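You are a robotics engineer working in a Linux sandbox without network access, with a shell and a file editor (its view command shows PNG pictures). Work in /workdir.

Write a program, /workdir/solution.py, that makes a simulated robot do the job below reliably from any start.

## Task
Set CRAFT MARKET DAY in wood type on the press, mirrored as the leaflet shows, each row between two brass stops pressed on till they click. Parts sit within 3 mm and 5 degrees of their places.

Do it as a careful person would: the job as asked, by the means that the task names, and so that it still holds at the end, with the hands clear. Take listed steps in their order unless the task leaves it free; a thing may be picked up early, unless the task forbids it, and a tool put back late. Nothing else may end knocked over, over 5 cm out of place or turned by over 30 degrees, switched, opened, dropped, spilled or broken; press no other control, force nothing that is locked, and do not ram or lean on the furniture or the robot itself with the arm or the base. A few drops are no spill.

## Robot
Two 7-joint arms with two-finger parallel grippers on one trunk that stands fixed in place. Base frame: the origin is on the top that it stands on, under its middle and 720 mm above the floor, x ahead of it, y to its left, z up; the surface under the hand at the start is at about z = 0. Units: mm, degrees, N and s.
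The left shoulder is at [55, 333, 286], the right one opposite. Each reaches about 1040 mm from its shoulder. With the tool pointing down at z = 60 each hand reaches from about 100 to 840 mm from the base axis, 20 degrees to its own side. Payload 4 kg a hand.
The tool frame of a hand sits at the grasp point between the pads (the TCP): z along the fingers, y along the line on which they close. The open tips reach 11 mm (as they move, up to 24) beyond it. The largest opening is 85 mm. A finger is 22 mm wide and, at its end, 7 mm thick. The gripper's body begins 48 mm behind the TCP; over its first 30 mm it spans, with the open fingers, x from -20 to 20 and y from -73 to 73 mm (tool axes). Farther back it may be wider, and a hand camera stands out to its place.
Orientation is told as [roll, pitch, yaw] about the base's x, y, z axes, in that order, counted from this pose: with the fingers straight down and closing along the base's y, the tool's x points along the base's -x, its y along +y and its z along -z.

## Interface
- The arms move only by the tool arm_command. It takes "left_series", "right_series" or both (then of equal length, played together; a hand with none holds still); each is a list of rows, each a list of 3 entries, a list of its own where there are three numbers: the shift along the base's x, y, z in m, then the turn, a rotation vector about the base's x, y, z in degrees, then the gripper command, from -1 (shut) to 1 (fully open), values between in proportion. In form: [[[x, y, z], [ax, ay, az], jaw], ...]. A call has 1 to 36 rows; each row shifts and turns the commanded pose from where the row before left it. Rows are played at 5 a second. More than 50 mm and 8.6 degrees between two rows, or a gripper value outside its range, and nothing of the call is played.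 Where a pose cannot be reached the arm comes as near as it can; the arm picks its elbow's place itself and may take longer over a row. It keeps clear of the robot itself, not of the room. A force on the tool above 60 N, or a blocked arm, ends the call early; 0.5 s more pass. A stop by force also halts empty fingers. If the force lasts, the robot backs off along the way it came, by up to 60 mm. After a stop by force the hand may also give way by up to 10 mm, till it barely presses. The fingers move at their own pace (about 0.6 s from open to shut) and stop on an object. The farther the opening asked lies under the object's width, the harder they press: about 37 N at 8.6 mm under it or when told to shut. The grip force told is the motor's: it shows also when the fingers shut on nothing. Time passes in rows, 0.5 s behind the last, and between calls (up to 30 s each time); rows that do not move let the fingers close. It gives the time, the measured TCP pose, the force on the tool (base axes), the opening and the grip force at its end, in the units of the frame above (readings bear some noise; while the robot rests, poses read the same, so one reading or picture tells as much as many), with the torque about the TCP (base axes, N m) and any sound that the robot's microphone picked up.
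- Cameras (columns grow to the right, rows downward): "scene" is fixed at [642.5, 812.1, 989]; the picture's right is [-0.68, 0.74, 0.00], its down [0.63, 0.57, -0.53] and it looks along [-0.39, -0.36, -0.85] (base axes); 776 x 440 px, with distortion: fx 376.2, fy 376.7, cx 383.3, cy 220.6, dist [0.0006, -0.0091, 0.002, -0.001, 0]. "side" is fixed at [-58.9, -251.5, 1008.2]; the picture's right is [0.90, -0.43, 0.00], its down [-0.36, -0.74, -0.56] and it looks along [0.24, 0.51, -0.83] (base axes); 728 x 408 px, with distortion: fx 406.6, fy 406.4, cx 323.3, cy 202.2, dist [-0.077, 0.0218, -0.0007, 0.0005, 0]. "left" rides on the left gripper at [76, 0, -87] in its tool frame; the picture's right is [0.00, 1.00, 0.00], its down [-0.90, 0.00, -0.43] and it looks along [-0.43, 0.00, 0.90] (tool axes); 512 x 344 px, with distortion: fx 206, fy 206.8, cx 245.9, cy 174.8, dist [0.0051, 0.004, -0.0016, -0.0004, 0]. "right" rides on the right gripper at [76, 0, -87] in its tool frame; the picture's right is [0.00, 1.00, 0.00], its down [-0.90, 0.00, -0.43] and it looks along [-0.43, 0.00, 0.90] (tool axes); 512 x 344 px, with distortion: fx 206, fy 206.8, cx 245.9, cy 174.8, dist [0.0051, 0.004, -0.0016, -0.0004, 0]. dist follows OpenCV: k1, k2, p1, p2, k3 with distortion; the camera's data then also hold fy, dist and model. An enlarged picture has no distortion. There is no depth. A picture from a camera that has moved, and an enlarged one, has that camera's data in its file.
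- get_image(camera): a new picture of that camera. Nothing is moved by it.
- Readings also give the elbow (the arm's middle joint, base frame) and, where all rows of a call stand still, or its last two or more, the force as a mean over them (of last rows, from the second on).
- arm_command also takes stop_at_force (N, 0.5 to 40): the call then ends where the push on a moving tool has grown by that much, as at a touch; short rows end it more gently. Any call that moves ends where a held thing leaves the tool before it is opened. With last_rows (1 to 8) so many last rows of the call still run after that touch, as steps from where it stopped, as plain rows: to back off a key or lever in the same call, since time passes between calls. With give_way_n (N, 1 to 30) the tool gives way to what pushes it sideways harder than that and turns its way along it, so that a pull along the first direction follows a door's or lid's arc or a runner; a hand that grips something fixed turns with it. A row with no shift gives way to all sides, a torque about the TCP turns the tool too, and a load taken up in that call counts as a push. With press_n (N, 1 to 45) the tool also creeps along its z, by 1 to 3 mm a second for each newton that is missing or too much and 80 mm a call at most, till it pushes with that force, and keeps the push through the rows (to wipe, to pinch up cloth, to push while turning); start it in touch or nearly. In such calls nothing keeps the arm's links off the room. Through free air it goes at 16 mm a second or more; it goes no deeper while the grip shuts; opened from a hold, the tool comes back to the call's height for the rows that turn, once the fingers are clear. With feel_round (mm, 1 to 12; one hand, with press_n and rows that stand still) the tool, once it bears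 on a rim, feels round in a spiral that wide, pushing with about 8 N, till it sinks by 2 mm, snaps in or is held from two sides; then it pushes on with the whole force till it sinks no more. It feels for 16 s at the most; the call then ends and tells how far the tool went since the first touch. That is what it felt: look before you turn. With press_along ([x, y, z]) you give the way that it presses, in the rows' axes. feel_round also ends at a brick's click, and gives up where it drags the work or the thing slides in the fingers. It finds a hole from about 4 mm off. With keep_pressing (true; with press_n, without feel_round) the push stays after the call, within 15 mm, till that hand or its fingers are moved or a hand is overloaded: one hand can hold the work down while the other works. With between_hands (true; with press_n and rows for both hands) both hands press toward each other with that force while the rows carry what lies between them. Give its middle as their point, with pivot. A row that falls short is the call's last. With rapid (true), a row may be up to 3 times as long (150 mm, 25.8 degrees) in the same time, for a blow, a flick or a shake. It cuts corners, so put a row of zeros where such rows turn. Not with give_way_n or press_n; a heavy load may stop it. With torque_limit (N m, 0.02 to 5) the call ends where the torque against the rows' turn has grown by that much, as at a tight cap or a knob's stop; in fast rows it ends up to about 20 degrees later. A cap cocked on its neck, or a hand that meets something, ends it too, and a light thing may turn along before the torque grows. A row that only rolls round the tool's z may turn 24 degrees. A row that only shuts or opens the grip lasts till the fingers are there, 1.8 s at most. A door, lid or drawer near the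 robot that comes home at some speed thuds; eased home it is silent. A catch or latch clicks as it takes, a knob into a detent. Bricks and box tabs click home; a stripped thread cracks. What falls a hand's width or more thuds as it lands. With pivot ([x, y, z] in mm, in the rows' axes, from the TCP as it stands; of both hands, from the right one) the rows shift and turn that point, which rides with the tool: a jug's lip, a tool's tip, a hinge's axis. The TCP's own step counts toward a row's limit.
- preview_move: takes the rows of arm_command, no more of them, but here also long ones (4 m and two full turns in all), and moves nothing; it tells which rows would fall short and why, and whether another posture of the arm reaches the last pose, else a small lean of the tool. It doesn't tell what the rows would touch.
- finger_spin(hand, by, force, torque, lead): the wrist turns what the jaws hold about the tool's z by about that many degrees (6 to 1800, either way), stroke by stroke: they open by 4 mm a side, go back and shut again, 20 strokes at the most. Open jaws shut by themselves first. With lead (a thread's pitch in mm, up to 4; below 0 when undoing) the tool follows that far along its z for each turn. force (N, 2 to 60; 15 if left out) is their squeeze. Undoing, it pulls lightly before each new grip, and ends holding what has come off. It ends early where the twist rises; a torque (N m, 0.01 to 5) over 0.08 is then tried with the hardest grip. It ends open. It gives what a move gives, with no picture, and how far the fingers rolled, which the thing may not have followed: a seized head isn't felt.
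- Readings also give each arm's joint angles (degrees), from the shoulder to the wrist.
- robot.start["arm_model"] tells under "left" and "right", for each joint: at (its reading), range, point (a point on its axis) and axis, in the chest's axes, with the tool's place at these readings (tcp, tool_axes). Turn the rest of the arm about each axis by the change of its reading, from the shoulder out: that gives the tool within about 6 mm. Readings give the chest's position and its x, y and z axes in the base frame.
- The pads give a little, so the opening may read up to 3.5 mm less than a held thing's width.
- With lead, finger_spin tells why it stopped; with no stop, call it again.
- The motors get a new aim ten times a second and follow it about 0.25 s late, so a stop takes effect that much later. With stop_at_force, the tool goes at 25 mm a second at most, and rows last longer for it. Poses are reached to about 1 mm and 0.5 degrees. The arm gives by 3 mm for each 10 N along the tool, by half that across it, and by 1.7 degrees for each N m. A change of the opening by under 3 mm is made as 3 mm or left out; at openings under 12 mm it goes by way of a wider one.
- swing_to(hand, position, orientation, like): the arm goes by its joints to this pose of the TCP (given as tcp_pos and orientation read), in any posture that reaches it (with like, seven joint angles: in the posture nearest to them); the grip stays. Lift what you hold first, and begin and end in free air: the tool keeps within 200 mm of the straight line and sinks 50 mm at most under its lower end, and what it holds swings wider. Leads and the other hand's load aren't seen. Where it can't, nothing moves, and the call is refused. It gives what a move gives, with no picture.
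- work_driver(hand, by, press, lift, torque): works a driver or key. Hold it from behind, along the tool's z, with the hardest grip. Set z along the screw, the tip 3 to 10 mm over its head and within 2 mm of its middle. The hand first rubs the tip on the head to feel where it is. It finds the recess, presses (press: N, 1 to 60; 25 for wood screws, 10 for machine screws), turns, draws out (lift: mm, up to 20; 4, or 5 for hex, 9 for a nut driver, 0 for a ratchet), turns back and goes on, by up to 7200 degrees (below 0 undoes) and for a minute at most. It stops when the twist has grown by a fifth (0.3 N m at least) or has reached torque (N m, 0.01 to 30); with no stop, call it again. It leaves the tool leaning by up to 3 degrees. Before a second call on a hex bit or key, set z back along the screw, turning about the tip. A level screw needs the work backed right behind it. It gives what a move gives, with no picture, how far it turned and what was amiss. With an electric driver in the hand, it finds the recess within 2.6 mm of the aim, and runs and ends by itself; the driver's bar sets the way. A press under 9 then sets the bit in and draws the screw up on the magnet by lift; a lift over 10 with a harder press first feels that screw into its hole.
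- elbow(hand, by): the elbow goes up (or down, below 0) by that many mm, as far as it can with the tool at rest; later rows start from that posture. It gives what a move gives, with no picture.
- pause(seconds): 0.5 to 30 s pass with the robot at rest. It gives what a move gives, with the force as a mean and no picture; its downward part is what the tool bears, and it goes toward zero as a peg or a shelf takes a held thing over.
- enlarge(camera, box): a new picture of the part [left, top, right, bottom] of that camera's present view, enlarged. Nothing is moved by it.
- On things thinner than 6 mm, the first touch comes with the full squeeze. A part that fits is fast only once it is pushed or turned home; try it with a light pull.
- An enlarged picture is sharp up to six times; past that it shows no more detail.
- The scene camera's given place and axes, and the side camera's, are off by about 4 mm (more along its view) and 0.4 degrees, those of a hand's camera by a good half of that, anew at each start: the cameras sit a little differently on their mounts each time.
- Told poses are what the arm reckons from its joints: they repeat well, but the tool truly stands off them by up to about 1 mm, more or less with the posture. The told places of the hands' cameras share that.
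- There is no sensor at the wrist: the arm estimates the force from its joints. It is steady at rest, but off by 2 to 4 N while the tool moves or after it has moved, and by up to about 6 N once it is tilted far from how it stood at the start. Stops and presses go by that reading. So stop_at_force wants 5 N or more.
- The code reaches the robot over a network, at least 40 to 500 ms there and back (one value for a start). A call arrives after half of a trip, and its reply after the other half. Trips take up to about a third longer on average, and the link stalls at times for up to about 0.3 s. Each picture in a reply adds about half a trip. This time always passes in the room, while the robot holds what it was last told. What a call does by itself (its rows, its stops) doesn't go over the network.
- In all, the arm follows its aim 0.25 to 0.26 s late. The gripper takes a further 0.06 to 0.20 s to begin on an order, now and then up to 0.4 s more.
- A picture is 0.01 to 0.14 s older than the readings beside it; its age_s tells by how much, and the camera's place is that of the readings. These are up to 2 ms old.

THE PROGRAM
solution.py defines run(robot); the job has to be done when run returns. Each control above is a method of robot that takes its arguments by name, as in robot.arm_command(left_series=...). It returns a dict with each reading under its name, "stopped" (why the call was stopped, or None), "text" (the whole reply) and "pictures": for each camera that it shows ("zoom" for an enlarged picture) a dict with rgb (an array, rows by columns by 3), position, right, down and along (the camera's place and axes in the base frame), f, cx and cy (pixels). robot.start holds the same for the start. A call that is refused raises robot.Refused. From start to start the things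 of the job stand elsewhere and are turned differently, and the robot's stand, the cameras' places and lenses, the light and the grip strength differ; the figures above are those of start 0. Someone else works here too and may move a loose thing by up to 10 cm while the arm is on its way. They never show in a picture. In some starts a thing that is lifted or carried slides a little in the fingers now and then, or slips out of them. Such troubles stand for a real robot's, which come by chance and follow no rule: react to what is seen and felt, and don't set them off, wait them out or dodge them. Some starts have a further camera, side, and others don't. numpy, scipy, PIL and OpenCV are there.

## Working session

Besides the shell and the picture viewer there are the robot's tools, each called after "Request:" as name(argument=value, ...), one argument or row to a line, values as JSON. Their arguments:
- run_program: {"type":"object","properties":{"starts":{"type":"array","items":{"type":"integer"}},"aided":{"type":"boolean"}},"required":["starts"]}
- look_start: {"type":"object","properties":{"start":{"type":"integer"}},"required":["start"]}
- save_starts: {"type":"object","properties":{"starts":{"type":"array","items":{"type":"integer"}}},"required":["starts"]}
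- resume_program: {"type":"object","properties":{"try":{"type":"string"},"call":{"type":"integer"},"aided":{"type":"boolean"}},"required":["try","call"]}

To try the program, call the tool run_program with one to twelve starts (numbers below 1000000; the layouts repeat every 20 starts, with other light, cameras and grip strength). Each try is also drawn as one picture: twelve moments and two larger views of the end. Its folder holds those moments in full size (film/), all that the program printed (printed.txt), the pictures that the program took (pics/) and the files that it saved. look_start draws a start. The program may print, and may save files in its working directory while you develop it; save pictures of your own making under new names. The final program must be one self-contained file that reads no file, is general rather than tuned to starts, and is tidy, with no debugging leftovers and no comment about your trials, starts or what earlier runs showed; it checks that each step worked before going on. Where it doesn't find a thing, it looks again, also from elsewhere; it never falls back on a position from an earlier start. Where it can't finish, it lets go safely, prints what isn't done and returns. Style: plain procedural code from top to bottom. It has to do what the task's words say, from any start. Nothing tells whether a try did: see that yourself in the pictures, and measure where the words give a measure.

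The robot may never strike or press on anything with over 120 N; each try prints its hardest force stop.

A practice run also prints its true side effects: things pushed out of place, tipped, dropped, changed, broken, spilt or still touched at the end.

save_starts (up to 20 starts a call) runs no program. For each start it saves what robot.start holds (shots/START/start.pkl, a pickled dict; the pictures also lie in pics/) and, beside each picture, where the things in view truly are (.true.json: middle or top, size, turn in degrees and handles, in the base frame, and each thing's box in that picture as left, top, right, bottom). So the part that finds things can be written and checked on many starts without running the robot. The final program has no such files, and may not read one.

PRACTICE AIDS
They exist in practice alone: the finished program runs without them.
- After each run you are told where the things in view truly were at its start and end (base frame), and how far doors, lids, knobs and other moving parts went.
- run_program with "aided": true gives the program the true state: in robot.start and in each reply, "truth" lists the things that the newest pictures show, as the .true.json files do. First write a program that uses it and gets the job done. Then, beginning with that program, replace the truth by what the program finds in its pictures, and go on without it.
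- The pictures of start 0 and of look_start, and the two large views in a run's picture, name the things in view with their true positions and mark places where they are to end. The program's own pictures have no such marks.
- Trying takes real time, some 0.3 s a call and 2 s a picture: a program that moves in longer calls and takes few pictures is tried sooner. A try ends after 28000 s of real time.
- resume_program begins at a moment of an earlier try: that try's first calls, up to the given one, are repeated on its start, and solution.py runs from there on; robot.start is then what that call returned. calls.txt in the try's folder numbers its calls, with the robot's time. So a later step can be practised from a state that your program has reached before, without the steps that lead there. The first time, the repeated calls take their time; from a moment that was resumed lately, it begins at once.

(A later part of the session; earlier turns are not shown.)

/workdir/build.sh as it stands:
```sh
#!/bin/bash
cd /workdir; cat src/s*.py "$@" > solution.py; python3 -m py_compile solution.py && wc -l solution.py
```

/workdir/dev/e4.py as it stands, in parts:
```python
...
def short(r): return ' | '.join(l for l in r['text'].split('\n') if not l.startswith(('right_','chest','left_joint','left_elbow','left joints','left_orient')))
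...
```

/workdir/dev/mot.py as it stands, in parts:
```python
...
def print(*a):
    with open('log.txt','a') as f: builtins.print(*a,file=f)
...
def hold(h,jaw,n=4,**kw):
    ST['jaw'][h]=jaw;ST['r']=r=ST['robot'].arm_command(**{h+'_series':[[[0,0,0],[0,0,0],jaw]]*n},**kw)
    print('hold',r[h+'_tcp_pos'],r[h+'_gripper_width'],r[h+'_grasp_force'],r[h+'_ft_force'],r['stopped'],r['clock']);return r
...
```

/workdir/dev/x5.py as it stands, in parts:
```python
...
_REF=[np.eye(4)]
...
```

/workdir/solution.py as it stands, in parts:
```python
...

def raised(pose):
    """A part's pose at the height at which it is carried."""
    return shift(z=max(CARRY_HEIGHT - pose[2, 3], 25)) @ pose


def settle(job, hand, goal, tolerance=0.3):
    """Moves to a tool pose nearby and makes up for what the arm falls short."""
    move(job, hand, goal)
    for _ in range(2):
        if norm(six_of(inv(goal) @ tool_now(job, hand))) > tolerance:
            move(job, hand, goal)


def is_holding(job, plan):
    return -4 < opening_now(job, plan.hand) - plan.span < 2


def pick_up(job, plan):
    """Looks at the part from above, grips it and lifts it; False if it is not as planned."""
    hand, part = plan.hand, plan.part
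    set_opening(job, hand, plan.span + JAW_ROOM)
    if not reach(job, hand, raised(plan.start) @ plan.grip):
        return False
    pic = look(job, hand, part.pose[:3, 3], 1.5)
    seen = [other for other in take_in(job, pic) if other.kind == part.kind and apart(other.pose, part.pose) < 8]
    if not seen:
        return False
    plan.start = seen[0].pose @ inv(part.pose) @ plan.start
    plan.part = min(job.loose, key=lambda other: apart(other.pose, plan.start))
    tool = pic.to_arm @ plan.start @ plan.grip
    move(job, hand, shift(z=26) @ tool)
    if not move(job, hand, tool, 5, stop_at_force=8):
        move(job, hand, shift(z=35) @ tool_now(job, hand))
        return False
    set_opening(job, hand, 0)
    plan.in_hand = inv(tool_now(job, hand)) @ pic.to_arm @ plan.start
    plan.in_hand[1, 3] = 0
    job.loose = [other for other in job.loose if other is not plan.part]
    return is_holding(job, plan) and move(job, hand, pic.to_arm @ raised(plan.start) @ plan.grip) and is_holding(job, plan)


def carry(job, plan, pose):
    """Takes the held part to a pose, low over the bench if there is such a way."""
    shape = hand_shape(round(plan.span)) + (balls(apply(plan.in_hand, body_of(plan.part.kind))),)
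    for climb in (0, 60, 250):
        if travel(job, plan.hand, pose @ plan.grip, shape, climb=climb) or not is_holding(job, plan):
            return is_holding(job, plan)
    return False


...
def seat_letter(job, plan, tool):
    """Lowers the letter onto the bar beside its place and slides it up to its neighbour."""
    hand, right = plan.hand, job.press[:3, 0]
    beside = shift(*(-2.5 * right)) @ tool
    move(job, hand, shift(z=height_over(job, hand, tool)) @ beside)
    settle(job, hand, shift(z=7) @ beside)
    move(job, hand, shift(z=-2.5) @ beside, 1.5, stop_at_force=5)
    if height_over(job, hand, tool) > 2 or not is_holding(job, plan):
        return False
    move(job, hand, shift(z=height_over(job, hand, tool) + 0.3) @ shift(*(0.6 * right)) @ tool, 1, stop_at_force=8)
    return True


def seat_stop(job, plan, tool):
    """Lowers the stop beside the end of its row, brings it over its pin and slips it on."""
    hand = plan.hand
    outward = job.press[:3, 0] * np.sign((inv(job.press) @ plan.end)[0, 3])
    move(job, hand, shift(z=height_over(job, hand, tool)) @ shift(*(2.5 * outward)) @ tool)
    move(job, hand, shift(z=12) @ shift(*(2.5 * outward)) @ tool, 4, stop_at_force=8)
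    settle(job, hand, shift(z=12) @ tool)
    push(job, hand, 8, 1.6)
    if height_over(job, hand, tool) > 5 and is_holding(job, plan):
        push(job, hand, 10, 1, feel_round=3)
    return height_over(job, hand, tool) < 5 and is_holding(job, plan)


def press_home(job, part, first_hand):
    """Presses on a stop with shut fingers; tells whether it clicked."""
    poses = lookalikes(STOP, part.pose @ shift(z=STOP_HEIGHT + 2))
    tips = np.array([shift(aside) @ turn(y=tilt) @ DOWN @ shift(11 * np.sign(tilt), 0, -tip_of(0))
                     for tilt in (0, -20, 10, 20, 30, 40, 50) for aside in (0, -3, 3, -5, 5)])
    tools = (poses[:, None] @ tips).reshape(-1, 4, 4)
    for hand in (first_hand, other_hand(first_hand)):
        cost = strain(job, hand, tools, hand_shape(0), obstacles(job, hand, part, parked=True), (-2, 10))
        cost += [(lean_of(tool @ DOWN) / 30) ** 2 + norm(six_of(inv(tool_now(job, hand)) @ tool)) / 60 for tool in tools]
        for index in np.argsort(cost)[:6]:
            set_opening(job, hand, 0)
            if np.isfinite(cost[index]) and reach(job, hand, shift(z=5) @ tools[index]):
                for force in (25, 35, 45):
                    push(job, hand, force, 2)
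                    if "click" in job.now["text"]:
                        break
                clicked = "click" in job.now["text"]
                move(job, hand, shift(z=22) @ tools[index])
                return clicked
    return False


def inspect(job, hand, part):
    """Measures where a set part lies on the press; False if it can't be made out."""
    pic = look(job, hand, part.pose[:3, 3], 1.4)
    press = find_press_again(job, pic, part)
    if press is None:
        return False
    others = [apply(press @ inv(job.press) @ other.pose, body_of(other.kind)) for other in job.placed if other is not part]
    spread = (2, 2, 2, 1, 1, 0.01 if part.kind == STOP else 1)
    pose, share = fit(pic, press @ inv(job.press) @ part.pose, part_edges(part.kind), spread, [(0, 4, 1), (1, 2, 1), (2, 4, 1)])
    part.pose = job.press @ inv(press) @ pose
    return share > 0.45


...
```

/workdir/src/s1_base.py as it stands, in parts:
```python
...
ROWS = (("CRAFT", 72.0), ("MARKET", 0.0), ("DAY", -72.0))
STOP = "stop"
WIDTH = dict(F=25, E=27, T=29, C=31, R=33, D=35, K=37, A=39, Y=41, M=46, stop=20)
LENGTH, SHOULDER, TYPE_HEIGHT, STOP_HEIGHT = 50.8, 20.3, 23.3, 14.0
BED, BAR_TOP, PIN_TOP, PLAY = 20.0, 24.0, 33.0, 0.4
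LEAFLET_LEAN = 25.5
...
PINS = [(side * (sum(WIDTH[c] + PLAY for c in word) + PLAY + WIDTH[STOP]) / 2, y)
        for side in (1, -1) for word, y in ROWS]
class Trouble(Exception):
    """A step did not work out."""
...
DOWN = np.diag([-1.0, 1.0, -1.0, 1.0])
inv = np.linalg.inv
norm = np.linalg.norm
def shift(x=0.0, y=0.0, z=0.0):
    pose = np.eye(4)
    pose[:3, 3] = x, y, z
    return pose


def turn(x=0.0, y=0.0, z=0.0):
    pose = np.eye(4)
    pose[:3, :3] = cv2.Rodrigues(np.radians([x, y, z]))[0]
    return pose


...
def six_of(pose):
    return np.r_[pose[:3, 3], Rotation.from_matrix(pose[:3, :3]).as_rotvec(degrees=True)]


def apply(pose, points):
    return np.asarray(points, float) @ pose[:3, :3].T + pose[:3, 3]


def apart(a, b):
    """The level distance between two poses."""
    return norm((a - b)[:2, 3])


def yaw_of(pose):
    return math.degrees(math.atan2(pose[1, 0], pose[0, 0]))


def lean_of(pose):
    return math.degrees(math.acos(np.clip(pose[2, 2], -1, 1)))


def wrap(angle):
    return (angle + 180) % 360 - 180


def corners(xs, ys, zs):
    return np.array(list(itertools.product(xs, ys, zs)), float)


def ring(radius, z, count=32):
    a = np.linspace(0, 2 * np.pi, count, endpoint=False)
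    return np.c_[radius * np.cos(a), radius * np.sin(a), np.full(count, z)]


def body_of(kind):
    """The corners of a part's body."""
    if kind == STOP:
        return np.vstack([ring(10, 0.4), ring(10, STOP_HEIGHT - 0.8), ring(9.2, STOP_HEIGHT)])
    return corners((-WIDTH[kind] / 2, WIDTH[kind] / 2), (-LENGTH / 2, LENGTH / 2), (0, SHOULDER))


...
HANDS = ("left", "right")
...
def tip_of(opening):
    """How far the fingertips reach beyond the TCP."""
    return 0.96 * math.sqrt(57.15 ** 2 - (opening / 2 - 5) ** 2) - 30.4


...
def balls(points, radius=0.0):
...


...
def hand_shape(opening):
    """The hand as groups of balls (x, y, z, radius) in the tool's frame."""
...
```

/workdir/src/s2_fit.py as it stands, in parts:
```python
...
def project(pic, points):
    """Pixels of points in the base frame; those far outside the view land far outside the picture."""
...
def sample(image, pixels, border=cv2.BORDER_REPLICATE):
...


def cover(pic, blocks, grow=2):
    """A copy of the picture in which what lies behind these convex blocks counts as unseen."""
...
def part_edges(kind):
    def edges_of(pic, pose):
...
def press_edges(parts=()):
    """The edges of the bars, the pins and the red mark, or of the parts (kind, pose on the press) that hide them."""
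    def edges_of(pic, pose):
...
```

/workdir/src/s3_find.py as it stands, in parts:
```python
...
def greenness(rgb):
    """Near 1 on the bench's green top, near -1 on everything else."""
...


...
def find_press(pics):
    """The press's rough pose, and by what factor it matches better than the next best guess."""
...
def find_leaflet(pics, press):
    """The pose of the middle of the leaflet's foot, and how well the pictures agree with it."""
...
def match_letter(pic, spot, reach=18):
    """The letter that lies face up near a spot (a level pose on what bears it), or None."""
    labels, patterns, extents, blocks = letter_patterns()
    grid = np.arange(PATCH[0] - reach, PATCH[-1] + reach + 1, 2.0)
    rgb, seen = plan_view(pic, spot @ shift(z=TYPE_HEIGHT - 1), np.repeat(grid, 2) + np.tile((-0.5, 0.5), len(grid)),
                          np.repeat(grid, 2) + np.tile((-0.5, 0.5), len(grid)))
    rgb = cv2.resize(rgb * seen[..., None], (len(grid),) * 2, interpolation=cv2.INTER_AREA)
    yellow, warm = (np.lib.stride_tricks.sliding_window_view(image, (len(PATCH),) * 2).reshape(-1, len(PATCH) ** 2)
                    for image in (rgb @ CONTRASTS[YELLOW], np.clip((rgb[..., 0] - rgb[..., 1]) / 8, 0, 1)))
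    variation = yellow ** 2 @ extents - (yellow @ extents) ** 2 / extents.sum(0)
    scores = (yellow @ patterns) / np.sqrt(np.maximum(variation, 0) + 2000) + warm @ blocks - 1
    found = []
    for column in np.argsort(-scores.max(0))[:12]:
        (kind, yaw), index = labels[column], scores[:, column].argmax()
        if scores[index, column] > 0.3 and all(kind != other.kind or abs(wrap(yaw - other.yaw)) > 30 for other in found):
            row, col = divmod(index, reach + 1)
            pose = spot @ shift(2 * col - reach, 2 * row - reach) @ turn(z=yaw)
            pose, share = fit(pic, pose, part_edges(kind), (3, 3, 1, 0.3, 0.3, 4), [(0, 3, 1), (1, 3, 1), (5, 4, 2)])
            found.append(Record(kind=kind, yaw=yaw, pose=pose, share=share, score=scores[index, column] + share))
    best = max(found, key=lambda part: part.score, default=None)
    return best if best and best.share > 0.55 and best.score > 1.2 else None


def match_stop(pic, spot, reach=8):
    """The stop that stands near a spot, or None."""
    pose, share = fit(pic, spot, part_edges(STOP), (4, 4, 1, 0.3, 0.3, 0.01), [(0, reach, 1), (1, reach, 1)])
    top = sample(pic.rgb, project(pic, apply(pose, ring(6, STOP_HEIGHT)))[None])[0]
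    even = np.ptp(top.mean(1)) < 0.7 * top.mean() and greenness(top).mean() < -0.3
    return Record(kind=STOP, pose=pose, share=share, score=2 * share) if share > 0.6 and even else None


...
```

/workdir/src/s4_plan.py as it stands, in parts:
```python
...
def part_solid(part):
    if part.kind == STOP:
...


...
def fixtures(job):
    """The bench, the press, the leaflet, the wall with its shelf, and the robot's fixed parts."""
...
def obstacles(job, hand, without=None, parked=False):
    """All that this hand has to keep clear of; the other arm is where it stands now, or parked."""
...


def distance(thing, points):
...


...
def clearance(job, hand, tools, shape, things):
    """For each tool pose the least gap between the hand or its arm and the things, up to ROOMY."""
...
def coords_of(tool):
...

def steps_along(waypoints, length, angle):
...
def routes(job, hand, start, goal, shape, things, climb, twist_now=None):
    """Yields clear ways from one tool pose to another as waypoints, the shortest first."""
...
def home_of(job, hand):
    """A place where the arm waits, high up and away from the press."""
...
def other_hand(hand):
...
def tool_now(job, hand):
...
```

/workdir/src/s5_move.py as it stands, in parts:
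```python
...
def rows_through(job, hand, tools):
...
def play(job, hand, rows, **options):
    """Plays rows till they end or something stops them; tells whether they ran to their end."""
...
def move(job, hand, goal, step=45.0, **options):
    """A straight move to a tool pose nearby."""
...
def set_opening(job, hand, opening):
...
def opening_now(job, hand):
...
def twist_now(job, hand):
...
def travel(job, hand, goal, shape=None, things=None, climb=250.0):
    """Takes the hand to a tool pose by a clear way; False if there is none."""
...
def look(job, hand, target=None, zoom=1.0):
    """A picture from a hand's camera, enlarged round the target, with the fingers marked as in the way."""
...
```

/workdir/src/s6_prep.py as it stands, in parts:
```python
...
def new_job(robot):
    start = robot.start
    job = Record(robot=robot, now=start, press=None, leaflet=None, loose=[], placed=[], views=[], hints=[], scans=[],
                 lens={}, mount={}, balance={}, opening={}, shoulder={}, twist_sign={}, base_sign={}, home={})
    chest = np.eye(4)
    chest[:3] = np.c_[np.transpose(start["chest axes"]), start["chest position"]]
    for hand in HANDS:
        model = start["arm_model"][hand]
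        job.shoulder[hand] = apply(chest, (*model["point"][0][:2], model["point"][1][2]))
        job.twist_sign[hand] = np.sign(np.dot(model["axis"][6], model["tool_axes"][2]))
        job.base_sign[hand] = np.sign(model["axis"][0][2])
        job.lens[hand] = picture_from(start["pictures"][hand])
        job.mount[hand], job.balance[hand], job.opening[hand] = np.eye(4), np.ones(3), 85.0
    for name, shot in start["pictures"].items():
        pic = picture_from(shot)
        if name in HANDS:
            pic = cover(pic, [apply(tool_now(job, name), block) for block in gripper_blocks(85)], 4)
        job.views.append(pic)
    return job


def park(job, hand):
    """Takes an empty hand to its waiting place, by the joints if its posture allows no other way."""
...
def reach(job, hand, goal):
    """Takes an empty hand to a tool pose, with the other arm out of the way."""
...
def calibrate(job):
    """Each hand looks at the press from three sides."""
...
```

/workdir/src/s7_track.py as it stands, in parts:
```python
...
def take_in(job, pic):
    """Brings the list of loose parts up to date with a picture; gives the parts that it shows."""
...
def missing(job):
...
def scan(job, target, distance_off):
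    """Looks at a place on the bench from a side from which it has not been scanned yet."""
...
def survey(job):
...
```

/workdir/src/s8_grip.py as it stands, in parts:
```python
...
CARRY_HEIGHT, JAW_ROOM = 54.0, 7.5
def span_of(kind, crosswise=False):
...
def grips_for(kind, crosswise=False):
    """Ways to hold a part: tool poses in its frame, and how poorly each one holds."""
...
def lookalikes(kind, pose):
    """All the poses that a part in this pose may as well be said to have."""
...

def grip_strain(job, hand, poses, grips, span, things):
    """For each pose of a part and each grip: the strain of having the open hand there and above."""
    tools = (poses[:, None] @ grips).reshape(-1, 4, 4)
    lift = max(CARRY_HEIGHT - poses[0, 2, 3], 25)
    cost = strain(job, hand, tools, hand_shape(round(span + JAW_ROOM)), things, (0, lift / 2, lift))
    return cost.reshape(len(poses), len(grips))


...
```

```bash
cd /workdir && python3 - <<'E'
p='src/s3_find.py';s=open(p).read()
s=s.replace("best.share > 0.55 and best.score > 1.2","best.share > 0.7 and best.score > 1.2")
s=s.replace("< 0.7 * top.mean()","< 0.65 * top.mean()").replace("if share > 0.6 and even","if share > 0.55 and even")
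open(p,'w').write(s)
p='src/s1_base.py';s=open(p).read()
s=s.replace("BED, BAR_TOP, PIN_TOP, PLAY = 20.0, 24.0, 33.0, 0.4","BED, BAR_TOP, STOP_SEAT, PIN_TOP, PLAY = 20.0, 24.0, 24.6, 33.0, 0.4")
open(p,'w').write(s)
p='src/s6_prep.py';s=open(p).read()
s=s.replace("hints=[], scans=[],","hints=[], scans=[], shunned=[],\n                 held=None,")
open(p,'w').write(s)
p='src/s8_grip.py';s=open(p).read()
a=s.index('def grip_strain')
s=s[:a]+'''def raised(pose):
    """A part's pose at the height at which it is carried."""
    return shift(z=max(CARRY_HEIGHT - pose[2, 3], 25)) @ pose


def grip_strain(job, hand, poses, grips, span, without=None):
    """For each pose of a part and each grip: the strain of having the open hand there and above."""
    tools = (poses[:, None] @ grips).reshape(-1, 4, 4)
    lift = (raised(poses[0]) - poses[0])[2, 3]
    cost = strain(job, hand, tools, hand_shape(round(span + JAW_ROOM)), obstacles(job, hand, without, parked=True),
                  (0, lift / 2, lift))
    for shunned_hand, tool in job.shunned:
        if shunned_hand == hand:
            unlike = norm(tools[:, :3, 3] - tool[:3, 3], axis=1) / 15 + norm(tools[:, :3, :3] - tool[:3, :3], axis=(1, 2)) * 4
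            cost += 6 * np.exp(-unlike)
    return cost.reshape(len(poses), len(grips))


def holds(job, hand, kind, pose, part=None, crosswise=False):
    """For each grip: the best of the poses that a part lying here may be said to have, and the cost."""
    grips, poorness = grips_for(kind, crosswise)
    poses = lookalikes(kind, pose)
    costs = grip_strain(job, hand, poses, grips, span_of(kind, crosswise), part)
    return [Record(hand=hand, part=part, span=span_of(kind, crosswise), grip=grip, pose=poses[costs[:, k].argmin()],
                   strain=costs[:, k].min(), cost=costs[:, k].min() + poorness[k] + crosswise / 2)
            for k, grip in enumerate(grips)]


def plan_of(hold, end, cost, final):
    return Record(hand=hold.hand, part=hold.part, span=hold.span, grip=hold.grip, start=hold.pose, end=end,
                  cost=cost, final=final, in_hand=inv(hold.grip))


def cheapest(options, count):
    return sorted((option for option in options if np.isfinite(option.cost)), key=lambda option: option.cost)[:count]


def free_spots(job, without=None):
    """Level poses where the bench has been seen bare and nothing lies."""
    spots = apply(job.press, corners(np.arange(-520, 521, 40), np.arange(-280, 201, 40), (0,)))
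    discs = spots[:, None] + np.vstack([ring(45, 0, 16), ring(22, 0, 8)])
    bare = np.any([((greenness(sample(pic.rgb, project(pic, discs))) > 0)
                    & (sample(pic.free, project(pic, discs), cv2.BORDER_CONSTANT) > 0)).all(1) for pic in job.views], axis=0)
    things = fixtures(job)[1:] + [part_solid(part) for part in job.loose if part is not without]
    room = np.min([distance(thing, spots + (0, 0, 12)) for thing in things], axis=0)
    return [shift(*spot) @ turn(z=yaw_of(job.press)) for spot in spots[bare & (room > 52)]]


def strain_on_bench(job, hold, spots):
    """The strain of a hold for each spot and each of twelve yaws."""
    poses = np.array([spot @ turn(z=yaw) for spot in spots for yaw in range(0, 360, 30)])
    return poses, grip_strain(job, hold.hand, poses, hold.grip[None], hold.span, hold.part).reshape(len(spots), 12)


def relay_plans(job, kind, picks, puts):
    """Plans that lay a part down on the bench so that it can then be gripped as its goal demands."""
    spots = free_spots(job)
    if not spots or not puts:
        return []
    onward = np.min([strain_on_bench(job, put, spots)[1] + put.cost for put in puts], axis=0)
    onward = onward.min(1, keepdims=True) if kind == STOP else onward
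    plans = []
    for pick in picks:
        poses, costs = strain_on_bench(job, pick, spots)
        costs = (costs + onward).ravel() + pick.cost + 1.5
        costs += [apart(pose, pick.pose) / 500 + apart(pose, job.press) / 800 + abs(wrap(yaw_of(pose) - yaw_of(pick.pose))) / 400
                  for pose in poses]
        plans.append(plan_of(pick, poses[costs.argmin()], costs.min(), False))
    return plans


def choose_plan(job, kind, goal):
    """The best way to bring a loose part of this kind to its goal, or nearer to it; None if there is none."""
    parts = [part for part in job.loose if part.kind == kind]
    plans, picks, puts = [], [], []
    for hand in HANDS:
        ends = holds(job, hand, kind, goal)
        puts += cheapest(ends, 3)
        for part in parts:
            starts = holds(job, hand, kind, part.pose, part)
            picks += cheapest(starts, 2)
            plans += [plan_of(start, end.pose, start.cost + end.strain + apart(part.pose, goal) / 2000, True)
                      for start, end in zip(starts, ends)]
    plans = cheapest(plans, 1)
    if puts and (not plans or plans[0].cost > cheapest(puts, 1)[0].cost + 2.5):
        if kind != STOP:
            for hand, part in itertools.product(HANDS, parts):
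                picks += cheapest(holds(job, hand, kind, part.pose, part, crosswise=True), 2)
        plans = cheapest(plans + relay_plans(job, kind, cheapest(picks, 8), puts), 1)
    return plans[0] if plans else None


'''
open(p,'w').write(s)
E
cat > src/s9_hand.py <<'E'
# ---------------------------------------------------------------- handling a part

def settle(job, hand, goal):
    """Moves to a tool pose nearby and makes up for what the arm falls short."""
    for _ in range(2):
        if norm(six_of(inv(goal) @ tool_now(job, hand))) > 0.5:
            move(job, hand, goal)


def push(job, hand, force, seconds, **options):
    rows = rows_through(job, hand, [np.eye(4)] * round(5 * seconds + 1))
    return play(job, hand, rows, press_n=force, press_along=[0, 0, -1], **options)


def height_over(job, hand, tool):
    return tool_now(job, hand)[2, 3] - tool[2, 3]


def is_holding(job, plan):
    return -4 < opening_now(job, plan.hand) - plan.span < 2


def shun(job, plan, pose):
    """Notes that the planned grip did not work at this pose of the part."""
    job.shunned.append((plan.hand, pose @ plan.grip))
    return False


def loaded_shape(plan):
    return hand_shape(round(plan.span)) + (balls(apply(plan.in_hand, body_of(plan.part.kind))),)


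def can_deliver(job, plan):
    """Whether the arm, now above the part, would get through the rest of the plan."""
    hand, over_end = plan.hand, raised(plan.end) @ plan.grip
    things = obstacles(job, hand, plan.part)
    for climb in (0, 60, 250):
        ways = routes(job, hand, tool_now(job, hand), over_end, loaded_shape(plan), things, climb, twist_now(job, hand))
        for way in itertools.islice(ways, 0, 30, 6):
            down = way[-1] - (0, 0, over_end[2, 3] - (plan.end @ plan.grip)[2, 3], 0, 0, 0)
            if can_follow(job, hand, np.vstack([way, down])):
                return True
    return False


def pick_up(job, plan):
    """Looks at the part from above, grips it and lifts it; False if things are not as planned."""
    hand, part = plan.hand, plan.part
    set_opening(job, hand, plan.span + JAW_ROOM)
    if not reach(job, hand, raised(plan.start) @ plan.grip):
        return shun(job, plan, plan.start)
    if not can_deliver(job, plan):
        return shun(job, plan, plan.end)
    pic = look(job, hand, part.pose[:3, 3], 1.5)
    seen = [other for other in take_in(job, pic) if other.kind == part.kind and apart(other.pose, part.pose) < 18]
    if not seen:
        return doubt(job, part)
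    start = seen[0].pose @ inv(part.pose) @ plan.start
    if norm(six_of(inv(plan.start) @ start)) > 10:
        return False
    plan.start, plan.part = start, min(job.loose, key=lambda other: apart(other.pose, start))
    tool = pic.to_arm @ start @ plan.grip
    shape = hand_shape(round(plan.span + JAW_ROOM))
    if clearance(job, hand, tool[None], shape, obstacles(job, hand, plan.part))[0] < 0:
        return False
    move(job, hand, shift(z=25) @ tool)
    move(job, hand, tool, 5, stop_at_force=8)
    if norm(six_of(inv(tool) @ tool_now(job, hand))) > 2.5:
        move(job, hand, shift(z=40) @ tool)
        return shun(job, plan, plan.start)
    set_opening(job, hand, 0)
    if not is_holding(job, plan):
        let_go(job, plan, 40)
        return shun(job, plan, plan.start)
    plan.in_hand = inv(tool_now(job, hand)) @ pic.to_arm @ start
    plan.in_hand[1, 3] = 0
    job.loose = [other for other in job.loose if other is not plan.part]
    job.held = plan
    move(job, hand, pic.to_arm @ raised(start) @ plan.grip)
    return True


def let_go(job, plan, rise):
    set_opening(job, plan.hand, plan.span + JAW_ROOM)
    job.held = None
    move(job, plan.hand, shift(z=rise) @ tool_now(job, plan.hand))


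def carry(job, plan, pose):
    """Takes the held part to a pose, low over the bench if there is such a way."""
    for climb in (0, 60, 250):
        if is_holding(job, plan) and travel(job, plan.hand, pose @ plan.grip, loaded_shape(plan), climb=climb):
            return is_holding(job, plan)
    return False


def lay_down(job, plan, pose):
    """Lays the held part on the bench."""
    hand, tool = plan.hand, pose @ inv(plan.in_hand)
    if not carry(job, plan, raised(pose)):
        return False
    move(job, hand, shift(z=28) @ tool)
    move(job, hand, shift(z=-4) @ tool, 3, stop_at_force=6)
    if not is_holding(job, plan):
        return False
    if height_over(job, hand, tool) > 10:
        move(job, hand, raised(pose) @ plan.grip)
        return False
    let_go(job, plan, 45)
    job.loose.append(Record(kind=plan.part.kind, pose=pose, range=np.inf))
    return True


def free_hand(job):
    """Lays down what a hand still holds, or notes where it was lost."""
    plan = job.held
    if plan is None:
        return
    here = tool_now(job, plan.hand) @ plan.in_hand
    if is_holding(job, plan):
        move(job, plan.hand, shift(z=max(CARRY_HEIGHT - here[2, 3], 0)) @ tool_now(job, plan.hand))
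        poses, costs = strain_on_bench(job, plan, free_spots(job))
        costs = costs.ravel() + [apart(pose, here) / 200 + abs(wrap(yaw_of(pose) - yaw_of(here))) / 200 for pose in poses]
        for index in np.argsort(costs)[:60:10]:
            if not is_holding(job, plan) or lay_down(job, plan, poses[index]):
                break
        else:
            raise Trouble("there is no place to lay a part down")
    if job.held:
        job.hints.insert(0, tool_now(job, plan.hand)[:3, 3])
        let_go(job, plan, 30)


# ---------------------------------------------------------------- setting a part on the press

def find_press_again(job, pic, part, press, spread):
    """The press as a picture shows it round a part, which counts for more than what the arm reckons."""
    edges = press_edges([(other.kind, inv(job.press) @ other.pose) for other in job.placed if other is not part])
    return fit(cover(pic, [apply(part.pose, body_of(part.kind))], 3), press, edges, spread * np.repeat((1, 0.2), 3))


def sight(job, plan):
    """Finds the held part and the press from one place; gives the tool pose that puts the part at its goal."""
    kind, hand = plan.part.kind, plan.hand
    wide, close = look(job, hand), look(job, hand, (plan.end + tool_now(job, hand) @ plan.in_hand)[:3, 3] / 2, 2.2)
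    spread = (1.5, 1.5, 1, 1, 1, 0.01) if kind == STOP else (2, 1, 2, 0.5, 3, 0.5)
    search = [(0, 6, 1), (1, 2, 1), (2, 4, 1)] + ([] if kind == STOP else [(4, 4, 2)])
    pose, share = fit(close, close.tool @ plan.in_hand, part_edges(kind), spread, search)
    press, press_share = find_press_again(job, wide, Record(kind=kind, pose=pose), job.press, 1.5)
    if share < 0.55 or press_share < 0.45:
        return None
    press, _ = find_press_again(job, close, Record(kind=kind, pose=pose), press, 0.4)
    plan.in_hand = inv(close.tool) @ pose
    return close.to_arm @ press @ inv(job.press) @ plan.end @ inv(plan.in_hand)


def seat_letter(job, plan, tool):
    """Lowers the letter onto the bar beside its place and slides it up to its neighbour."""
    hand, right = plan.hand, job.press[:3, 0]
    beside = shift(*(-2.5 * right)) @ tool
    move(job, hand, shift(z=height_over(job, hand, tool)) @ beside)
    move(job, hand, shift(z=7) @ beside, 5, stop_at_force=8)
    if height_over(job, hand, tool) > 9 or not is_holding(job, plan):
        return False
    settle(job, hand, shift(z=7) @ beside)
    move(job, hand, shift(z=-2.5) @ beside, 1.5, stop_at_force=5)
    if height_over(job, hand, tool) > 2 or not is_holding(job, plan):
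        return False
    move(job, hand, shift(z=height_over(job, hand, tool) + 0.3) @ shift(*(0.6 * right)) @ tool, 1, stop_at_force=8)
    return True


def seat_stop(job, plan, tool):
    """Lowers the stop beside the end of its row, brings it over its pin and slips it on."""
    hand = plan.hand
    beside = shift(*(2.5 * job.press[:3, 0] * np.sign((inv(job.press) @ plan.end)[0, 3]))) @ tool
    move(job, hand, shift(z=height_over(job, hand, tool)) @ beside)
    move(job, hand, shift(z=11.5) @ beside, 4, stop_at_force=8)
    if height_over(job, hand, tool) > 13.5 or not is_holding(job, plan):
        return False
    settle(job, hand, shift(z=11.5) @ tool)
    push(job, hand, 9, 1.8)
    if height_over(job, hand, tool) > 4.5 and is_holding(job, plan):
        push(job, hand, 10, 1, feel_round=3)
    return height_over(job, hand, tool) < 4.5 and is_holding(job, plan)


def deliver(job, plan):
    """Carries the held part to its goal, seats it and lets go; False if it is not there."""
    hand, kind = plan.hand, plan.part.kind
    if not carry(job, plan, raised(plan.end)):
        return shun(job, plan, plan.end)
    for _ in range(3):
        tool = sight(job, plan)
        if tool is not None and (seat_stop if kind == STOP else seat_letter)(job, plan, tool):
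            let_go(job, plan, 34)
            return True
        if not is_holding(job, plan):
            return False
        move(job, hand, shift(z=-height_over(job, hand, raised(plan.end) @ plan.grip)) @ tool_now(job, hand))
    return shun(job, plan, plan.end)


def press_home(job, part, first_hand):
    """Presses on a stop with shut fingers; tells whether it clicked."""
    poses = lookalikes(STOP, part.pose @ shift(z=STOP_HEIGHT + 2))
    tips = np.array([shift(aside) @ turn(y=tilt) @ DOWN @ shift(11 * np.sign(tilt), 0, -tip_of(0))
                     for tilt in (0, -20, 10, 20, 30, 40, 50) for aside in (0, -3, 3, -5, 5)])
    tools = (poses[:, None] @ tips).reshape(-1, 4, 4)
    for hand in (first_hand, other_hand(first_hand)):
        cost = strain(job, hand, tools, hand_shape(0), obstacles(job, hand, part, parked=True), (-2, 10))
        cost += [(lean_of(tool @ DOWN) / 30) ** 2 + norm(six_of(inv(tool_now(job, hand)) @ tool)) / 60 for tool in tools]
        for index in np.argsort(cost)[:6]:
            set_opening(job, hand, 0)
            if np.isfinite(cost[index]) and reach(job, hand, shift(z=5) @ tools[index]):
                for force in (25, 35, 45):
                    push(job, hand, force, 2)
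                    clicked = "snap" in job.now["text"]
                    if clicked:
                        break
                move(job, hand, shift(z=22) @ tools[index])
                return clicked
    return False


def inspect(job, hand, part):
    """Measures where a set part lies on the press; False if it can't be made out."""
    pic = look(job, hand, part.pose[:3, 3], 1.2)
    press, press_share = find_press_again(job, pic, part, job.press, 1.5)
    spread = (2, 2, 2, 1, 1, 0.01 if part.kind == STOP else 1)
    pose, share = fit(pic, press @ inv(job.press) @ part.pose, part_edges(part.kind), spread, [(0, 4, 1), (1, 2, 1), (2, 4, 1)])
    if share > 0.5 and press_share > 0.45:
        part.pose = job.press @ inv(press) @ pose
    return share > 0.5 and press_share > 0.45


E
cat > src/sa_main.py <<'E'
# ---------------------------------------------------------------- the job

def steps_of(job):
    """The leaflet's steps: name, kind and goal of each part."""
    stops = [(f"the {'right' if x > 0 else 'left'} stop of {word}", STOP, job.press @ shift(x, y, STOP_SEAT))
             for (x, y), (word, _) in zip(PINS, ROWS * 2)]
    letters = []
    for (word, y), (x, _) in zip(ROWS, PINS):
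        x -= WIDTH[STOP] / 2 + PLAY
        for kind in word:
            letters.append((f"the {kind} of {word}", kind, job.press @ shift(x - WIDTH[kind] / 2, y, BED)))
            x -= WIDTH[kind] + PLAY
    return stops[:3] + letters + stops[3:]


def set_part(job, name, kind, goal):
    job.shunned = []
    for _ in range(14):
        if all(part.kind != kind for part in job.loose):
            search(job, [kind], 9)
        plan = choose_plan(job, kind, goal)
        if plan is None:
            raise Trouble(f"{name} can't be found or reached")
        if not pick_up(job, plan):
            continue
        if not plan.final:
            lay_down(job, plan, plan.end) or shun(job, plan, plan.end)
        elif deliver(job, plan):
            part = Record(kind=kind, pose=goal)
            job.placed.append(part)
            if kind == STOP:
                if not press_home(job, part, plan.hand):
                    raise Trouble(f"{name} does not click")
            else:
                inspect(job, plan.hand, part)
            return
        free_hand(job)
    raise Trouble(f"{name} does not go into its place")


def get_ready(job):
    job.press, _ = find_press(job.views)
    job.leaflet, _ = find_leaflet(job.views, job.press)
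    for hand in HANDS:
        job.home[hand] = home_of(job, hand)
    calibrate(job)
    survey(job)


def run(robot):
    job = new_job(robot)
    try:
        get_ready(job)
        for name, kind, goal in steps_of(job):
            set_part(job, name, kind, goal)
    except Trouble as trouble:
        print("Not done:", trouble)
    free_hand(job)
    for hand in HANDS:
        park(job, hand)
E
cat >> src/s7_track.py <<'E'
def doubt(job, part):
    """Takes a part that was not seen where it should be off the list, and looks there again from higher up."""
    job.loose = [other for other in job.loose if other is not part]
    scan(job, np.r_[part.pose[:2, 3], 20], 260)
    return False


E
cat > dev/hooks.py <<'E'


import pickle as _pk, time as _tm, traceback as _tb
np.set_printoptions(precision=2,suppress=True,linewidth=200)
_LOG=open('log.txt','a',buffering=1);_PICS=[];_J=[None];_T0=_tm.time()
def log(*a):
    j=_J[0];print(f"[{j.now['clock'] if j else 0:6.1f} {_tm.time()-_T0:4.0f} p{len(_PICS)}]",*a,file=_LOG)
def _wrap(name,after,before=None):
    f=globals()[name]
    def g(*a,**k):
        if before: before(*a,**k)
        r=f(*a,**k);after(r,*a,**k);return r
    globals()[name]=g
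_LAST=[None];_REF=[np.eye(4)];_FITLOG=[False]
def _newjob(r,robot):
    _J[0]=r;e=robot.enlarge
    def enlarge(**k): _LAST[0]=e(**k);return _LAST[0]
    robot.enlarge=enlarge;el=robot.elbow;sw=robot.swing_to
    def elbow(**k):
        h=k['hand'];a=r.now;b=el(**k);log('    elbow',k,a[h+'_elbow'],b[h+'_elbow'],b['stopped']);return b
    def swing_to(**k): log('!swing',k);return sw(**k)
    robot.elbow=elbow;robot.swing_to=swing_to
_wrap('new_job',_newjob)
def _look(r,job,hand,*a,**k):
    shot=dict(_LAST[0]['pictures']['zoom'])
    _PICS.append(dict(shot=shot,hand=hand,mount=job.mount[hand].copy(),balance=job.balance[hand].copy(),opening=opening_now(job,hand),press=job.press.copy(),truth=_LAST[0].get('truth'),leaflet=job.leaflet,
        placed=[(p.kind,p.pose.copy()) for p in job.placed],loose=[(p.kind,p.pose.copy()) for p in job.loose],fits=[]));r.index=len(_PICS)-1
_wrap('look',_look)
def _pp(job,pose): return coords_of(inv(job.press)@pose).round()
def _play(r,job,hand,rows,**k):
    n=job.now;extra=[l[:150] for l in n['text'].split('\n') if not l.startswith(('left','right','clock','chest'))]
    d=(inv(job.press)[:3,:3]@(tool_now(job,hand)-_REF[0])[:3,3])
    if k: log('    play',hand,{a:b for a,b in k.items() if a!='press_along'},d,n[hand+'_ft_force'],n[hand+'_gripper_width'],[e[:60] for e in extra])
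    elif not r or extra: log('!   play',hand,_pp(job,tool_now(job,hand)),n[hand+'_ft_force'],n[hand+'_gripper_width'],extra)
_wrap('play',_play)
_wrap('travel',lambda r,job,hand,goal,*a,**k:log('   travel' if r else '!  travel',hand,_pp(job,goal),r,np.round(job.now[hand+'_joint angles']),k.get('climb','')))
def can_follow(job,hand,waypoints):
    reply=job.robot.preview_move(**{hand+"_series":rows_through(job,hand,steps_along(waypoints,400,60))})
    ok="fall short" not in reply["text"]
    if not ok: log('!   preview',hand,waypoints.round().astype(int).tolist(),reply['text'][:200].replace('\n',' '))
    return ok
_fit=fit
def fit(pic,pose,edges_of,*a,**k):
    r=_fit(pic,pose,edges_of,*a,**k)
    if _FITLOG[0]:
        log('    fit',six_of(inv(pose)@r[0]),round(r[1],2))
        if hasattr(pic,'index'): _PICS[pic.index]['fits'].append((r[0],edges_of(pic,r[0])))
    return r
def _logged(name):
    f=globals()[name]
    def g(*a,**k):
        _FITLOG[0]=True
        try: return f(*a,**k)
        finally: _FITLOG[0]=False
    globals()[name]=g
_logged('sight');_logged('inspect')
def _state(job):
    st={k:v for k,v in vars(job).items() if k not in('robot','views','lens')};st['now']={k:v for k,v in job.now.items() if k not in('pictures','truth')};return st
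def _plan(r,job,kind,goal):
    if r is None: log('!plan None',kind);_pk.dump(_state(job),open('stuck.pkl','wb'));return
    _REF[0]=r.start@r.grip
    log(' plan' if r.final else '!plan relay',kind,r.hand,round(r.cost,2),r.span,coords_of(r.grip).round(),_pp(job,r.start@r.grip),_pp(job,r.end@r.grip))
_wrap('choose_plan',_plan)
_wrap('set_part',lambda *a:None,lambda job,name,*a:log('STEP',name))
_wrap('pick_up',lambda r,job,p:log('  picked' if r else '! picked',r,opening_now(job,p.hand),six_of(p.in_hand@p.grip)))
def _sight(r,job,p):
    if r is None: log('! sight failed')
    else: _REF[0]=r;log('  sight',six_of(inv(p.end@p.grip)@r),'in hand',six_of(p.in_hand@p.grip))
_wrap('sight',_sight)
for _n in('seat_letter','seat_stop','deliver','press_home','lay_down','carry','can_deliver'): _wrap(_n,lambda r,*a,_n=_n,**k:r or log('! '+_n,r))
_wrap('inspect',lambda r,job,hand,part:log('  inspect' if r else '! inspect',part.kind,r,min((six_of(inv(g)@part.pose) for _,k,g in steps_of(job)),key=norm)))
_wrap('scan',lambda r,job,t,d:log(' scan',apply(inv(job.press),t).round(),r is not None,missing(job),len(job.loose),[apply(inv(job.press),h)[:2].round().tolist() for h in job.hints]))
_wrap('doubt',lambda *a:None,lambda job,p:log('! doubt',p.kind))
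_wrap('free_hand',lambda *a:None,lambda job:job.held and log('! free_hand',is_holding(job,job.held),_pp(job,tool_now(job,job.held.hand))))
_wrap('survey',lambda r,job:_pk.dump(_state(job),open('job.pkl','wb')))
_run=run
def run(robot):
    try: _run(robot)
    except Exception: print(_tb.format_exc());log('!',_tb.format_exc())
    log('END');_pk.dump(_PICS,open('pics.pkl','wb'))
E
./build.sh dev/hooks.py
```

```text
1523 solution.py
```

Request:
run_program(
  starts=[0,22,6,4,5],
)

```text
start 0: the program ran to its end; ended at 183 s after 126 calls; force stops 0; side effects: none; picture: runs/017_start0/film.png
truly, at the start (base frame, mm): wooden letter c middle [113.0, 768.0, 12.0], turned -91.0 degrees; wooden letter r middle [326.0, -112.0, 12.0], turned 138.0 degrees; wooden letter a middle [372.0, 698.0, 12.0], turned -90.0 degrees; wooden letter f middle [232.0, -120.0, 12.0], turned -146.0 degrees; wooden letter t middle [231.0, 716.0, 12.0], turned -67.0 degrees; wooden letter m middle [186.0, -16.0, 12.0], turned -87.0 degrees; wooden letter a middle [293.0, 801.0, 12.0], turned -82.0 degrees; wooden letter r middle [303.0, -41.0, 12.0], turned -77.0 degrees; wooden letter k middle [215.0, 644.0, 12.0], turned 3.0 degrees; wooden letter e middle [477.0, 111.0, 12.0], turned -82.0 degrees; wooden letter t middle [297.0, 674.0, 12.0], turned 170.0 degrees; wooden letter d middle [225.0, 72.0, 12.0], turned -134.0 degrees; wooden letter a middle [77.0, 94.0, 12.0], turned -131.0 degrees; wooden letter y middle [124.0, 633.0, 12.0], turned 23.0 degrees; brass stop middle [141.0, 131.0, 7.0], turned -114.0 degrees; brass stop middle [281.0, 151.0, 7.0], turned -92.0 degrees
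truly, at the end (base frame, mm): wooden letter c middle [113.0, 768.0, 12.0], turned -91.0 degrees; wooden letter r middle [326.0, -112.0, 12.0], turned 138.0 degrees; wooden letter a middle [372.0, 698.0, 12.0], turned -90.0 degrees; wooden letter f middle [232.0, -120.0, 12.0], turned -146.0 degrees; wooden letter t middle [231.0, 716.0, 12.0], turned -67.0 degrees; wooden letter m middle [186.0, -16.0, 12.0], turned -87.0 degrees; wooden letter a middle [293.0, 801.0, 12.0], turned -82.0 degrees; wooden letter r middle [303.0, -41.0, 12.0], turned -77.0 degrees; wooden letter k middle [215.0, 644.0, 12.0], turned 3.0 degrees; wooden letter e middle [477.0, 111.0, 12.0], turned -82.0 degrees; wooden letter t middle [297.0, 674.0, 12.0], turned 170.0 degrees; wooden letter d middle [225.0, 72.0, 12.0], turned -134.0 degrees; wooden letter a middle [77.0, 94.0, 12.0], turned -131.0 degrees; wooden letter y middle [124.0, 633.0, 12.0], turned 23.0 degrees; brass stop middle [290.0, 233.0, 32.0], turned -114.0 degrees; brass stop middle [362.0, 260.0, 32.0], turned -107.0 degrees
Not done: the right stop of DAY does not click

start 22: the program ran to its end; ended at 209 s after 113 calls; force stops 0; side effects: none; picture: runs/017_start22/film.png
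truly, at the start (base frame, mm): wooden letter c middle [91.0, 731.0, 12.0], turned 137.0 degrees; wooden letter r middle [373.0, -133.0, 12.0], turned -91.0 degrees; wooden letter a middle [360.0, 608.0, 12.0], turned -83.0 degrees; wooden letter f middle [235.0, -93.0, 12.0], turned -119.0 degrees; wooden letter t middle [92.0, 614.0, 12.0], turned -70.0 degrees; wooden letter m middle [119.0, 52.0, 12.0], turned -90.0 degrees; wooden letter a middle [319.0, 799.0, 12.0], turned -103.0 degrees; wooden letter r middle [258.0, 1.0, 12.0], turned -25.0 degrees; wooden letter k middle [296.0, 715.0, 12.0], turned -125.0 degrees; wooden letter e middle [369.0, -9.0, 12.0], turned -58.0 degrees; wooden letter t middle [268.0, 635.0, 12.0], turned -90.0 degrees; wooden letter d middle [408.0, 117.0, 12.0], turned -70.0 degrees; wooden letter a middle [194.0, 76.0, 12.0], turned -107.0 degrees; wooden letter y middle [193.0, 624.0, 12.0], turned -57.0 degrees; brass stop middle [136.0, 146.0, 7.0], turned -147.0 degrees; brass stop middle [260.0, 117.0, 7.0], turned -83.0 degrees
truly, at the end (base frame, mm): wooden letter c middle [91.0, 731.0, 12.0], turned 137.0 degrees; wooden letter r middle [373.0, -133.0, 12.0], turned -91.0 degrees; wooden letter a middle [360.0, 608.0, 12.0], turned -83.0 degrees; wooden letter f middle [235.0, -93.0, 12.0], turned -119.0 degrees; wooden letter t middle [92.0, 614.0, 12.0], turned -70.0 degrees; wooden letter m middle [119.0, 52.0, 12.0], turned -90.0 degrees; wooden letter a middle [319.0, 799.0, 12.0], turned -103.0 degrees; wooden letter r middle [258.0, 1.0, 12.0], turned -25.0 degrees; wooden letter k middle [296.0, 715.0, 12.0], turned -125.0 degrees; wooden letter e middle [369.0, -9.0, 12.0], turned -58.0 degrees; wooden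 letter t middle [268.0, 635.0, 12.0], turned -90.0 degrees; wooden letter d middle [408.0, 117.0, 12.0], turned -70.0 degrees; wooden letter a middle [194.0, 76.0, 12.0], turned -107.0 degrees; wooden letter y middle [193.0, 624.0, 12.0], turned -57.0 degrees; brass stop middle [76.0, 202.0, 7.0], turned -163.0 degrees; brass stop middle [260.0, 117.0, 7.0], turned -83.0 degrees
Not done: the right stop of MARKET does not click

start 6: the program ran to its end; ended at 847 s after 607 calls; force stops 0; side effects: none; picture: runs/017_start6/film.png
truly, at the start (base frame, mm): wooden letter c middle [184.0, 101.0, 12.0], turned -78.0 degrees; wooden letter r middle [332.0, -833.0, 12.0], turned -90.0 degrees; wooden letter a middle [361.0, -16.0, 12.0], turned -67.0 degrees; wooden letter f middle [200.0, -856.0, 12.0], turned -106.0 degrees; wooden letter t middle [241.0, 5.0, 12.0], turned -109.0 degrees; wooden letter m middle [124.0, -716.0, 12.0], turned -63.0 degrees; wooden letter a middle [292.0, 135.0, 12.0], turned -87.0 degrees; wooden letter r middle [242.0, -736.0, 12.0], turned -117.0 degrees; wooden letter k middle [213.0, -52.0, 12.0], turned -89.0 degrees; wooden letter e middle [319.0, -655.0, 12.0], turned -103.0 degrees; wooden letter t middle [325.0, -130.0, 12.0], turned -80.0 degrees; wooden letter d middle [391.0, -603.0, 12.0], turned -95.0 degrees; wooden letter a middle [110.0, -617.0, 12.0], turned -97.0 degrees; wooden letter y middle [101.0, -192.0, 12.0], turned -60.0 degrees; brass stop middle [120.0, -565.0, 7.0], turned -105.0 degrees; brass stop middle [224.0, -582.0, 7.0], turned -78.0 degrees
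truly, at the end (base frame, mm): wooden letter c middle [362.0, -415.0, 32.0], turned -91.0 degrees; wooden letter r middle [290.0, -356.0, 32.0], turned -90.0 degrees; wooden letter a middle [362.0, -346.0, 32.0], turned -90.0 degrees; wooden letter f middle [362.0, -314.0, 32.0], turned -89.0 degrees; wooden letter t middle [290.0, -259.0, 32.0], turned -90.0 degrees; wooden letter m middle [290.0, -434.0, 32.0], turned -90.0 degrees; wooden letter a middle [290.0, -392.0, 32.0], turned -90.0 degrees; wooden letter r middle [362.0, -383.0, 32.0], turned -91.0 degrees; wooden letter k middle [290.0, -321.0, 32.0], turned -90.0 degrees; wooden letter e middle [290.0, -287.0, 32.0], turned -90.0 degrees; wooden letter t middle [362.0, -286.0, 32.0], turned -90.0 degrees; wooden letter d middle [218.0, -391.0, 32.0], turned -90.0 degrees; wooden letter a middle [218.0, -354.0, 32.0], turned -90.0 degrees; wooden letter y middle [218.0, -314.0, 32.0], turned -90.0 degrees; brass stop middle [218.0, -282.0, 32.0], turned -76.0 degrees; brass stop middle [362.0, -440.0, 32.0], turned 147.0 degrees

start 4: the program ran to its end; ended at 641 s after 464 calls; force stops 0; side effects: none; picture: runs/017_start4/film.png
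truly, at the start (base frame, mm): wooden letter c middle [61.0, 766.0, 12.0], turned -161.0 degrees; wooden letter r middle [366.0, -29.0, 12.0], turned -68.0 degrees; wooden letter a middle [371.0, 670.0, 12.0], turned -106.0 degrees; wooden letter f middle [229.0, -57.0, 12.0], turned -60.0 degrees; wooden letter t middle [250.0, 702.0, 12.0], turned 127.0 degrees; wooden letter m middle [122.0, -41.0, 12.0], turned -66.0 degrees; wooden letter a middle [256.0, 810.0, 12.0], turned 43.0 degrees; wooden letter r middle [242.0, 45.0, 12.0], turned -167.0 degrees; wooden letter k middle [346.0, 734.0, 12.0], turned -80.0 degrees; wooden letter e middle [426.0, 40.0, 12.0], turned 15.0 degrees; wooden letter t middle [211.0, 637.0, 12.0], turned -95.0 degrees; wooden letter d middle [405.0, 116.0, 12.0], turned -74.0 degrees; wooden letter a middle [120.0, 64.0, 12.0], turned 119.0 degrees; wooden letter y middle [101.0, 615.0, 12.0], turned -95.0 degrees; brass stop middle [179.0, 124.0, 7.0], turned -74.0 degrees; brass stop middle [276.0, 109.0, 7.0], turned -123.0 degrees
truly, at the end (base frame, mm): wooden letter c middle [362.0, 285.0, 32.0], turned -90.0 degrees; wooden letter r middle [290.0, 345.0, 32.0], turned -90.0 degrees; wooden letter a middle [362.0, 457.0, 36.0], turned -91.0 degrees; wooden letter f middle [362.0, 387.0, 32.0], turned -90.0 degrees; wooden letter t middle [290.0, 441.0, 32.0], turned -90.0 degrees; wooden letter m middle [290.0, 266.0, 32.0], turned -90.0 degrees; wooden letter a middle [362.0, 354.0, 32.0], turned -90.0 degrees; wooden letter r middle [362.0, 318.0, 32.0], turned -90.0 degrees; wooden letter k middle [290.0, 380.0, 32.0], turned -90.0 degrees; wooden letter e middle [290.0, 412.0, 32.0], turned -90.0 degrees;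 wooden letter t middle [362.0, 415.0, 32.0], turned -90.0 degrees; wooden letter d middle [218.0, 309.0, 32.0], turned -90.0 degrees; wooden letter a middle [290.0, 309.0, 32.0], turned -90.0 degrees; wooden letter y middle [101.0, 615.0, 12.0], turned -95.0 degrees; brass stop middle [290.0, 233.0, 32.0], turned -59.0 degrees; brass stop middle [362.0, 260.0, 32.0], turned 12.0 degrees
Not done: the A of DAY can't be found or reached

start 5: the program ran to its end; ended at 386 s after 303 calls; force stops 0; side effects: wk type t2 is still touched; picture: runs/017_start5/film.png
truly, at the start (base frame, mm): wooden letter c middle [174.0, 763.0, 12.0], turned -53.0 degrees; wooden letter r middle [306.0, -113.0, 12.0], turned -40.0 degrees; wooden letter a middle [377.0, 640.0, 12.0], turned -110.0 degrees; wooden letter f middle [223.0, -198.0, 12.0], turned -73.0 degrees; wooden letter t middle [54.0, 654.0, 12.0], turned -95.0 degrees; wooden letter m middle [134.0, -60.0, 12.0], turned -101.0 degrees; wooden letter a middle [266.0, 772.0, 12.0], turned -54.0 degrees; wooden letter r middle [224.0, -109.0, 12.0], turned -111.0 degrees; wooden letter k middle [274.0, 697.0, 12.0], turned -66.0 degrees; wooden letter e middle [413.0, -5.0, 12.0], turned -80.0 degrees; wooden letter t middle [156.0, 582.0, 12.0], turned -72.0 degrees; wooden letter d middle [247.0, 31.0, 12.0], turned -109.0 degrees; wooden letter a middle [126.0, 4.0, 12.0], turned -85.0 degrees; wooden letter y middle [17.0, 531.0, 12.0], turned -86.0 degrees; brass stop middle [144.0, 68.0, 7.0], turned -156.0 degrees; brass stop middle [211.0, 92.0, 7.0], turned -80.0 degrees
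truly, at the end (base frame, mm): wooden letter c middle [312.0, 235.0, 32.0], turned -90.0 degrees; wooden letter r middle [312.0, 268.0, 32.0], turned -90.0 degrees; wooden letter a middle [312.0, 304.0, 32.0], turned -90.0 degrees; wooden letter f middle [312.0, 337.0, 32.0], turned -90.0 degrees; wooden letter t middle [54.0, 654.0, 12.0], turned -95.0 degrees; wooden letter m middle [134.0, -60.0, 12.0], turned -101.0 degrees; wooden letter a middle [266.0, 772.0, 12.0], turned -54.0 degrees; wooden letter r middle [224.0, -109.0, 12.0], turned -111.0 degrees; wooden letter k middle [274.0, 697.0, 12.0], turned -66.0 degrees; wooden letter e middle [413.0, -5.0, 12.0], turned -80.0 degrees; wooden letter t middle [201.0, 659.0, 52.0], turned 29.0 degrees; wooden letter d middle [247.0, 31.0, 12.0], turned -109.0 degrees; wooden letter a middle [126.0, 4.0, 12.0], turned -85.0 degrees; wooden letter y middle [17.0, 531.0, 12.0], turned -86.0 degrees; brass stop middle [240.0, 183.0, 32.0], turned -142.0 degrees; brass stop middle [168.0, 231.0, 32.0], turned -93.0 degrees
Not done: there is no place to lay a part down
Traceback (most recent call last):
  File "solution.py", line 1521, in run
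    try: _run(robot)
         ~~~~^^^^^^^
  File "solution.py", line 1441, in run
    free_hand(job)
    ~~~~~~~~~^^^^^
  File "solution.py", line 1455, in g
    r=f(*a,**k);after(r,*a,**k);return r
  File "solution.py", line 1275, in free_hand
    raise Trouble("there is no place to lay a part down")
<run_path>.Trouble: there is no place to lay a part down
```

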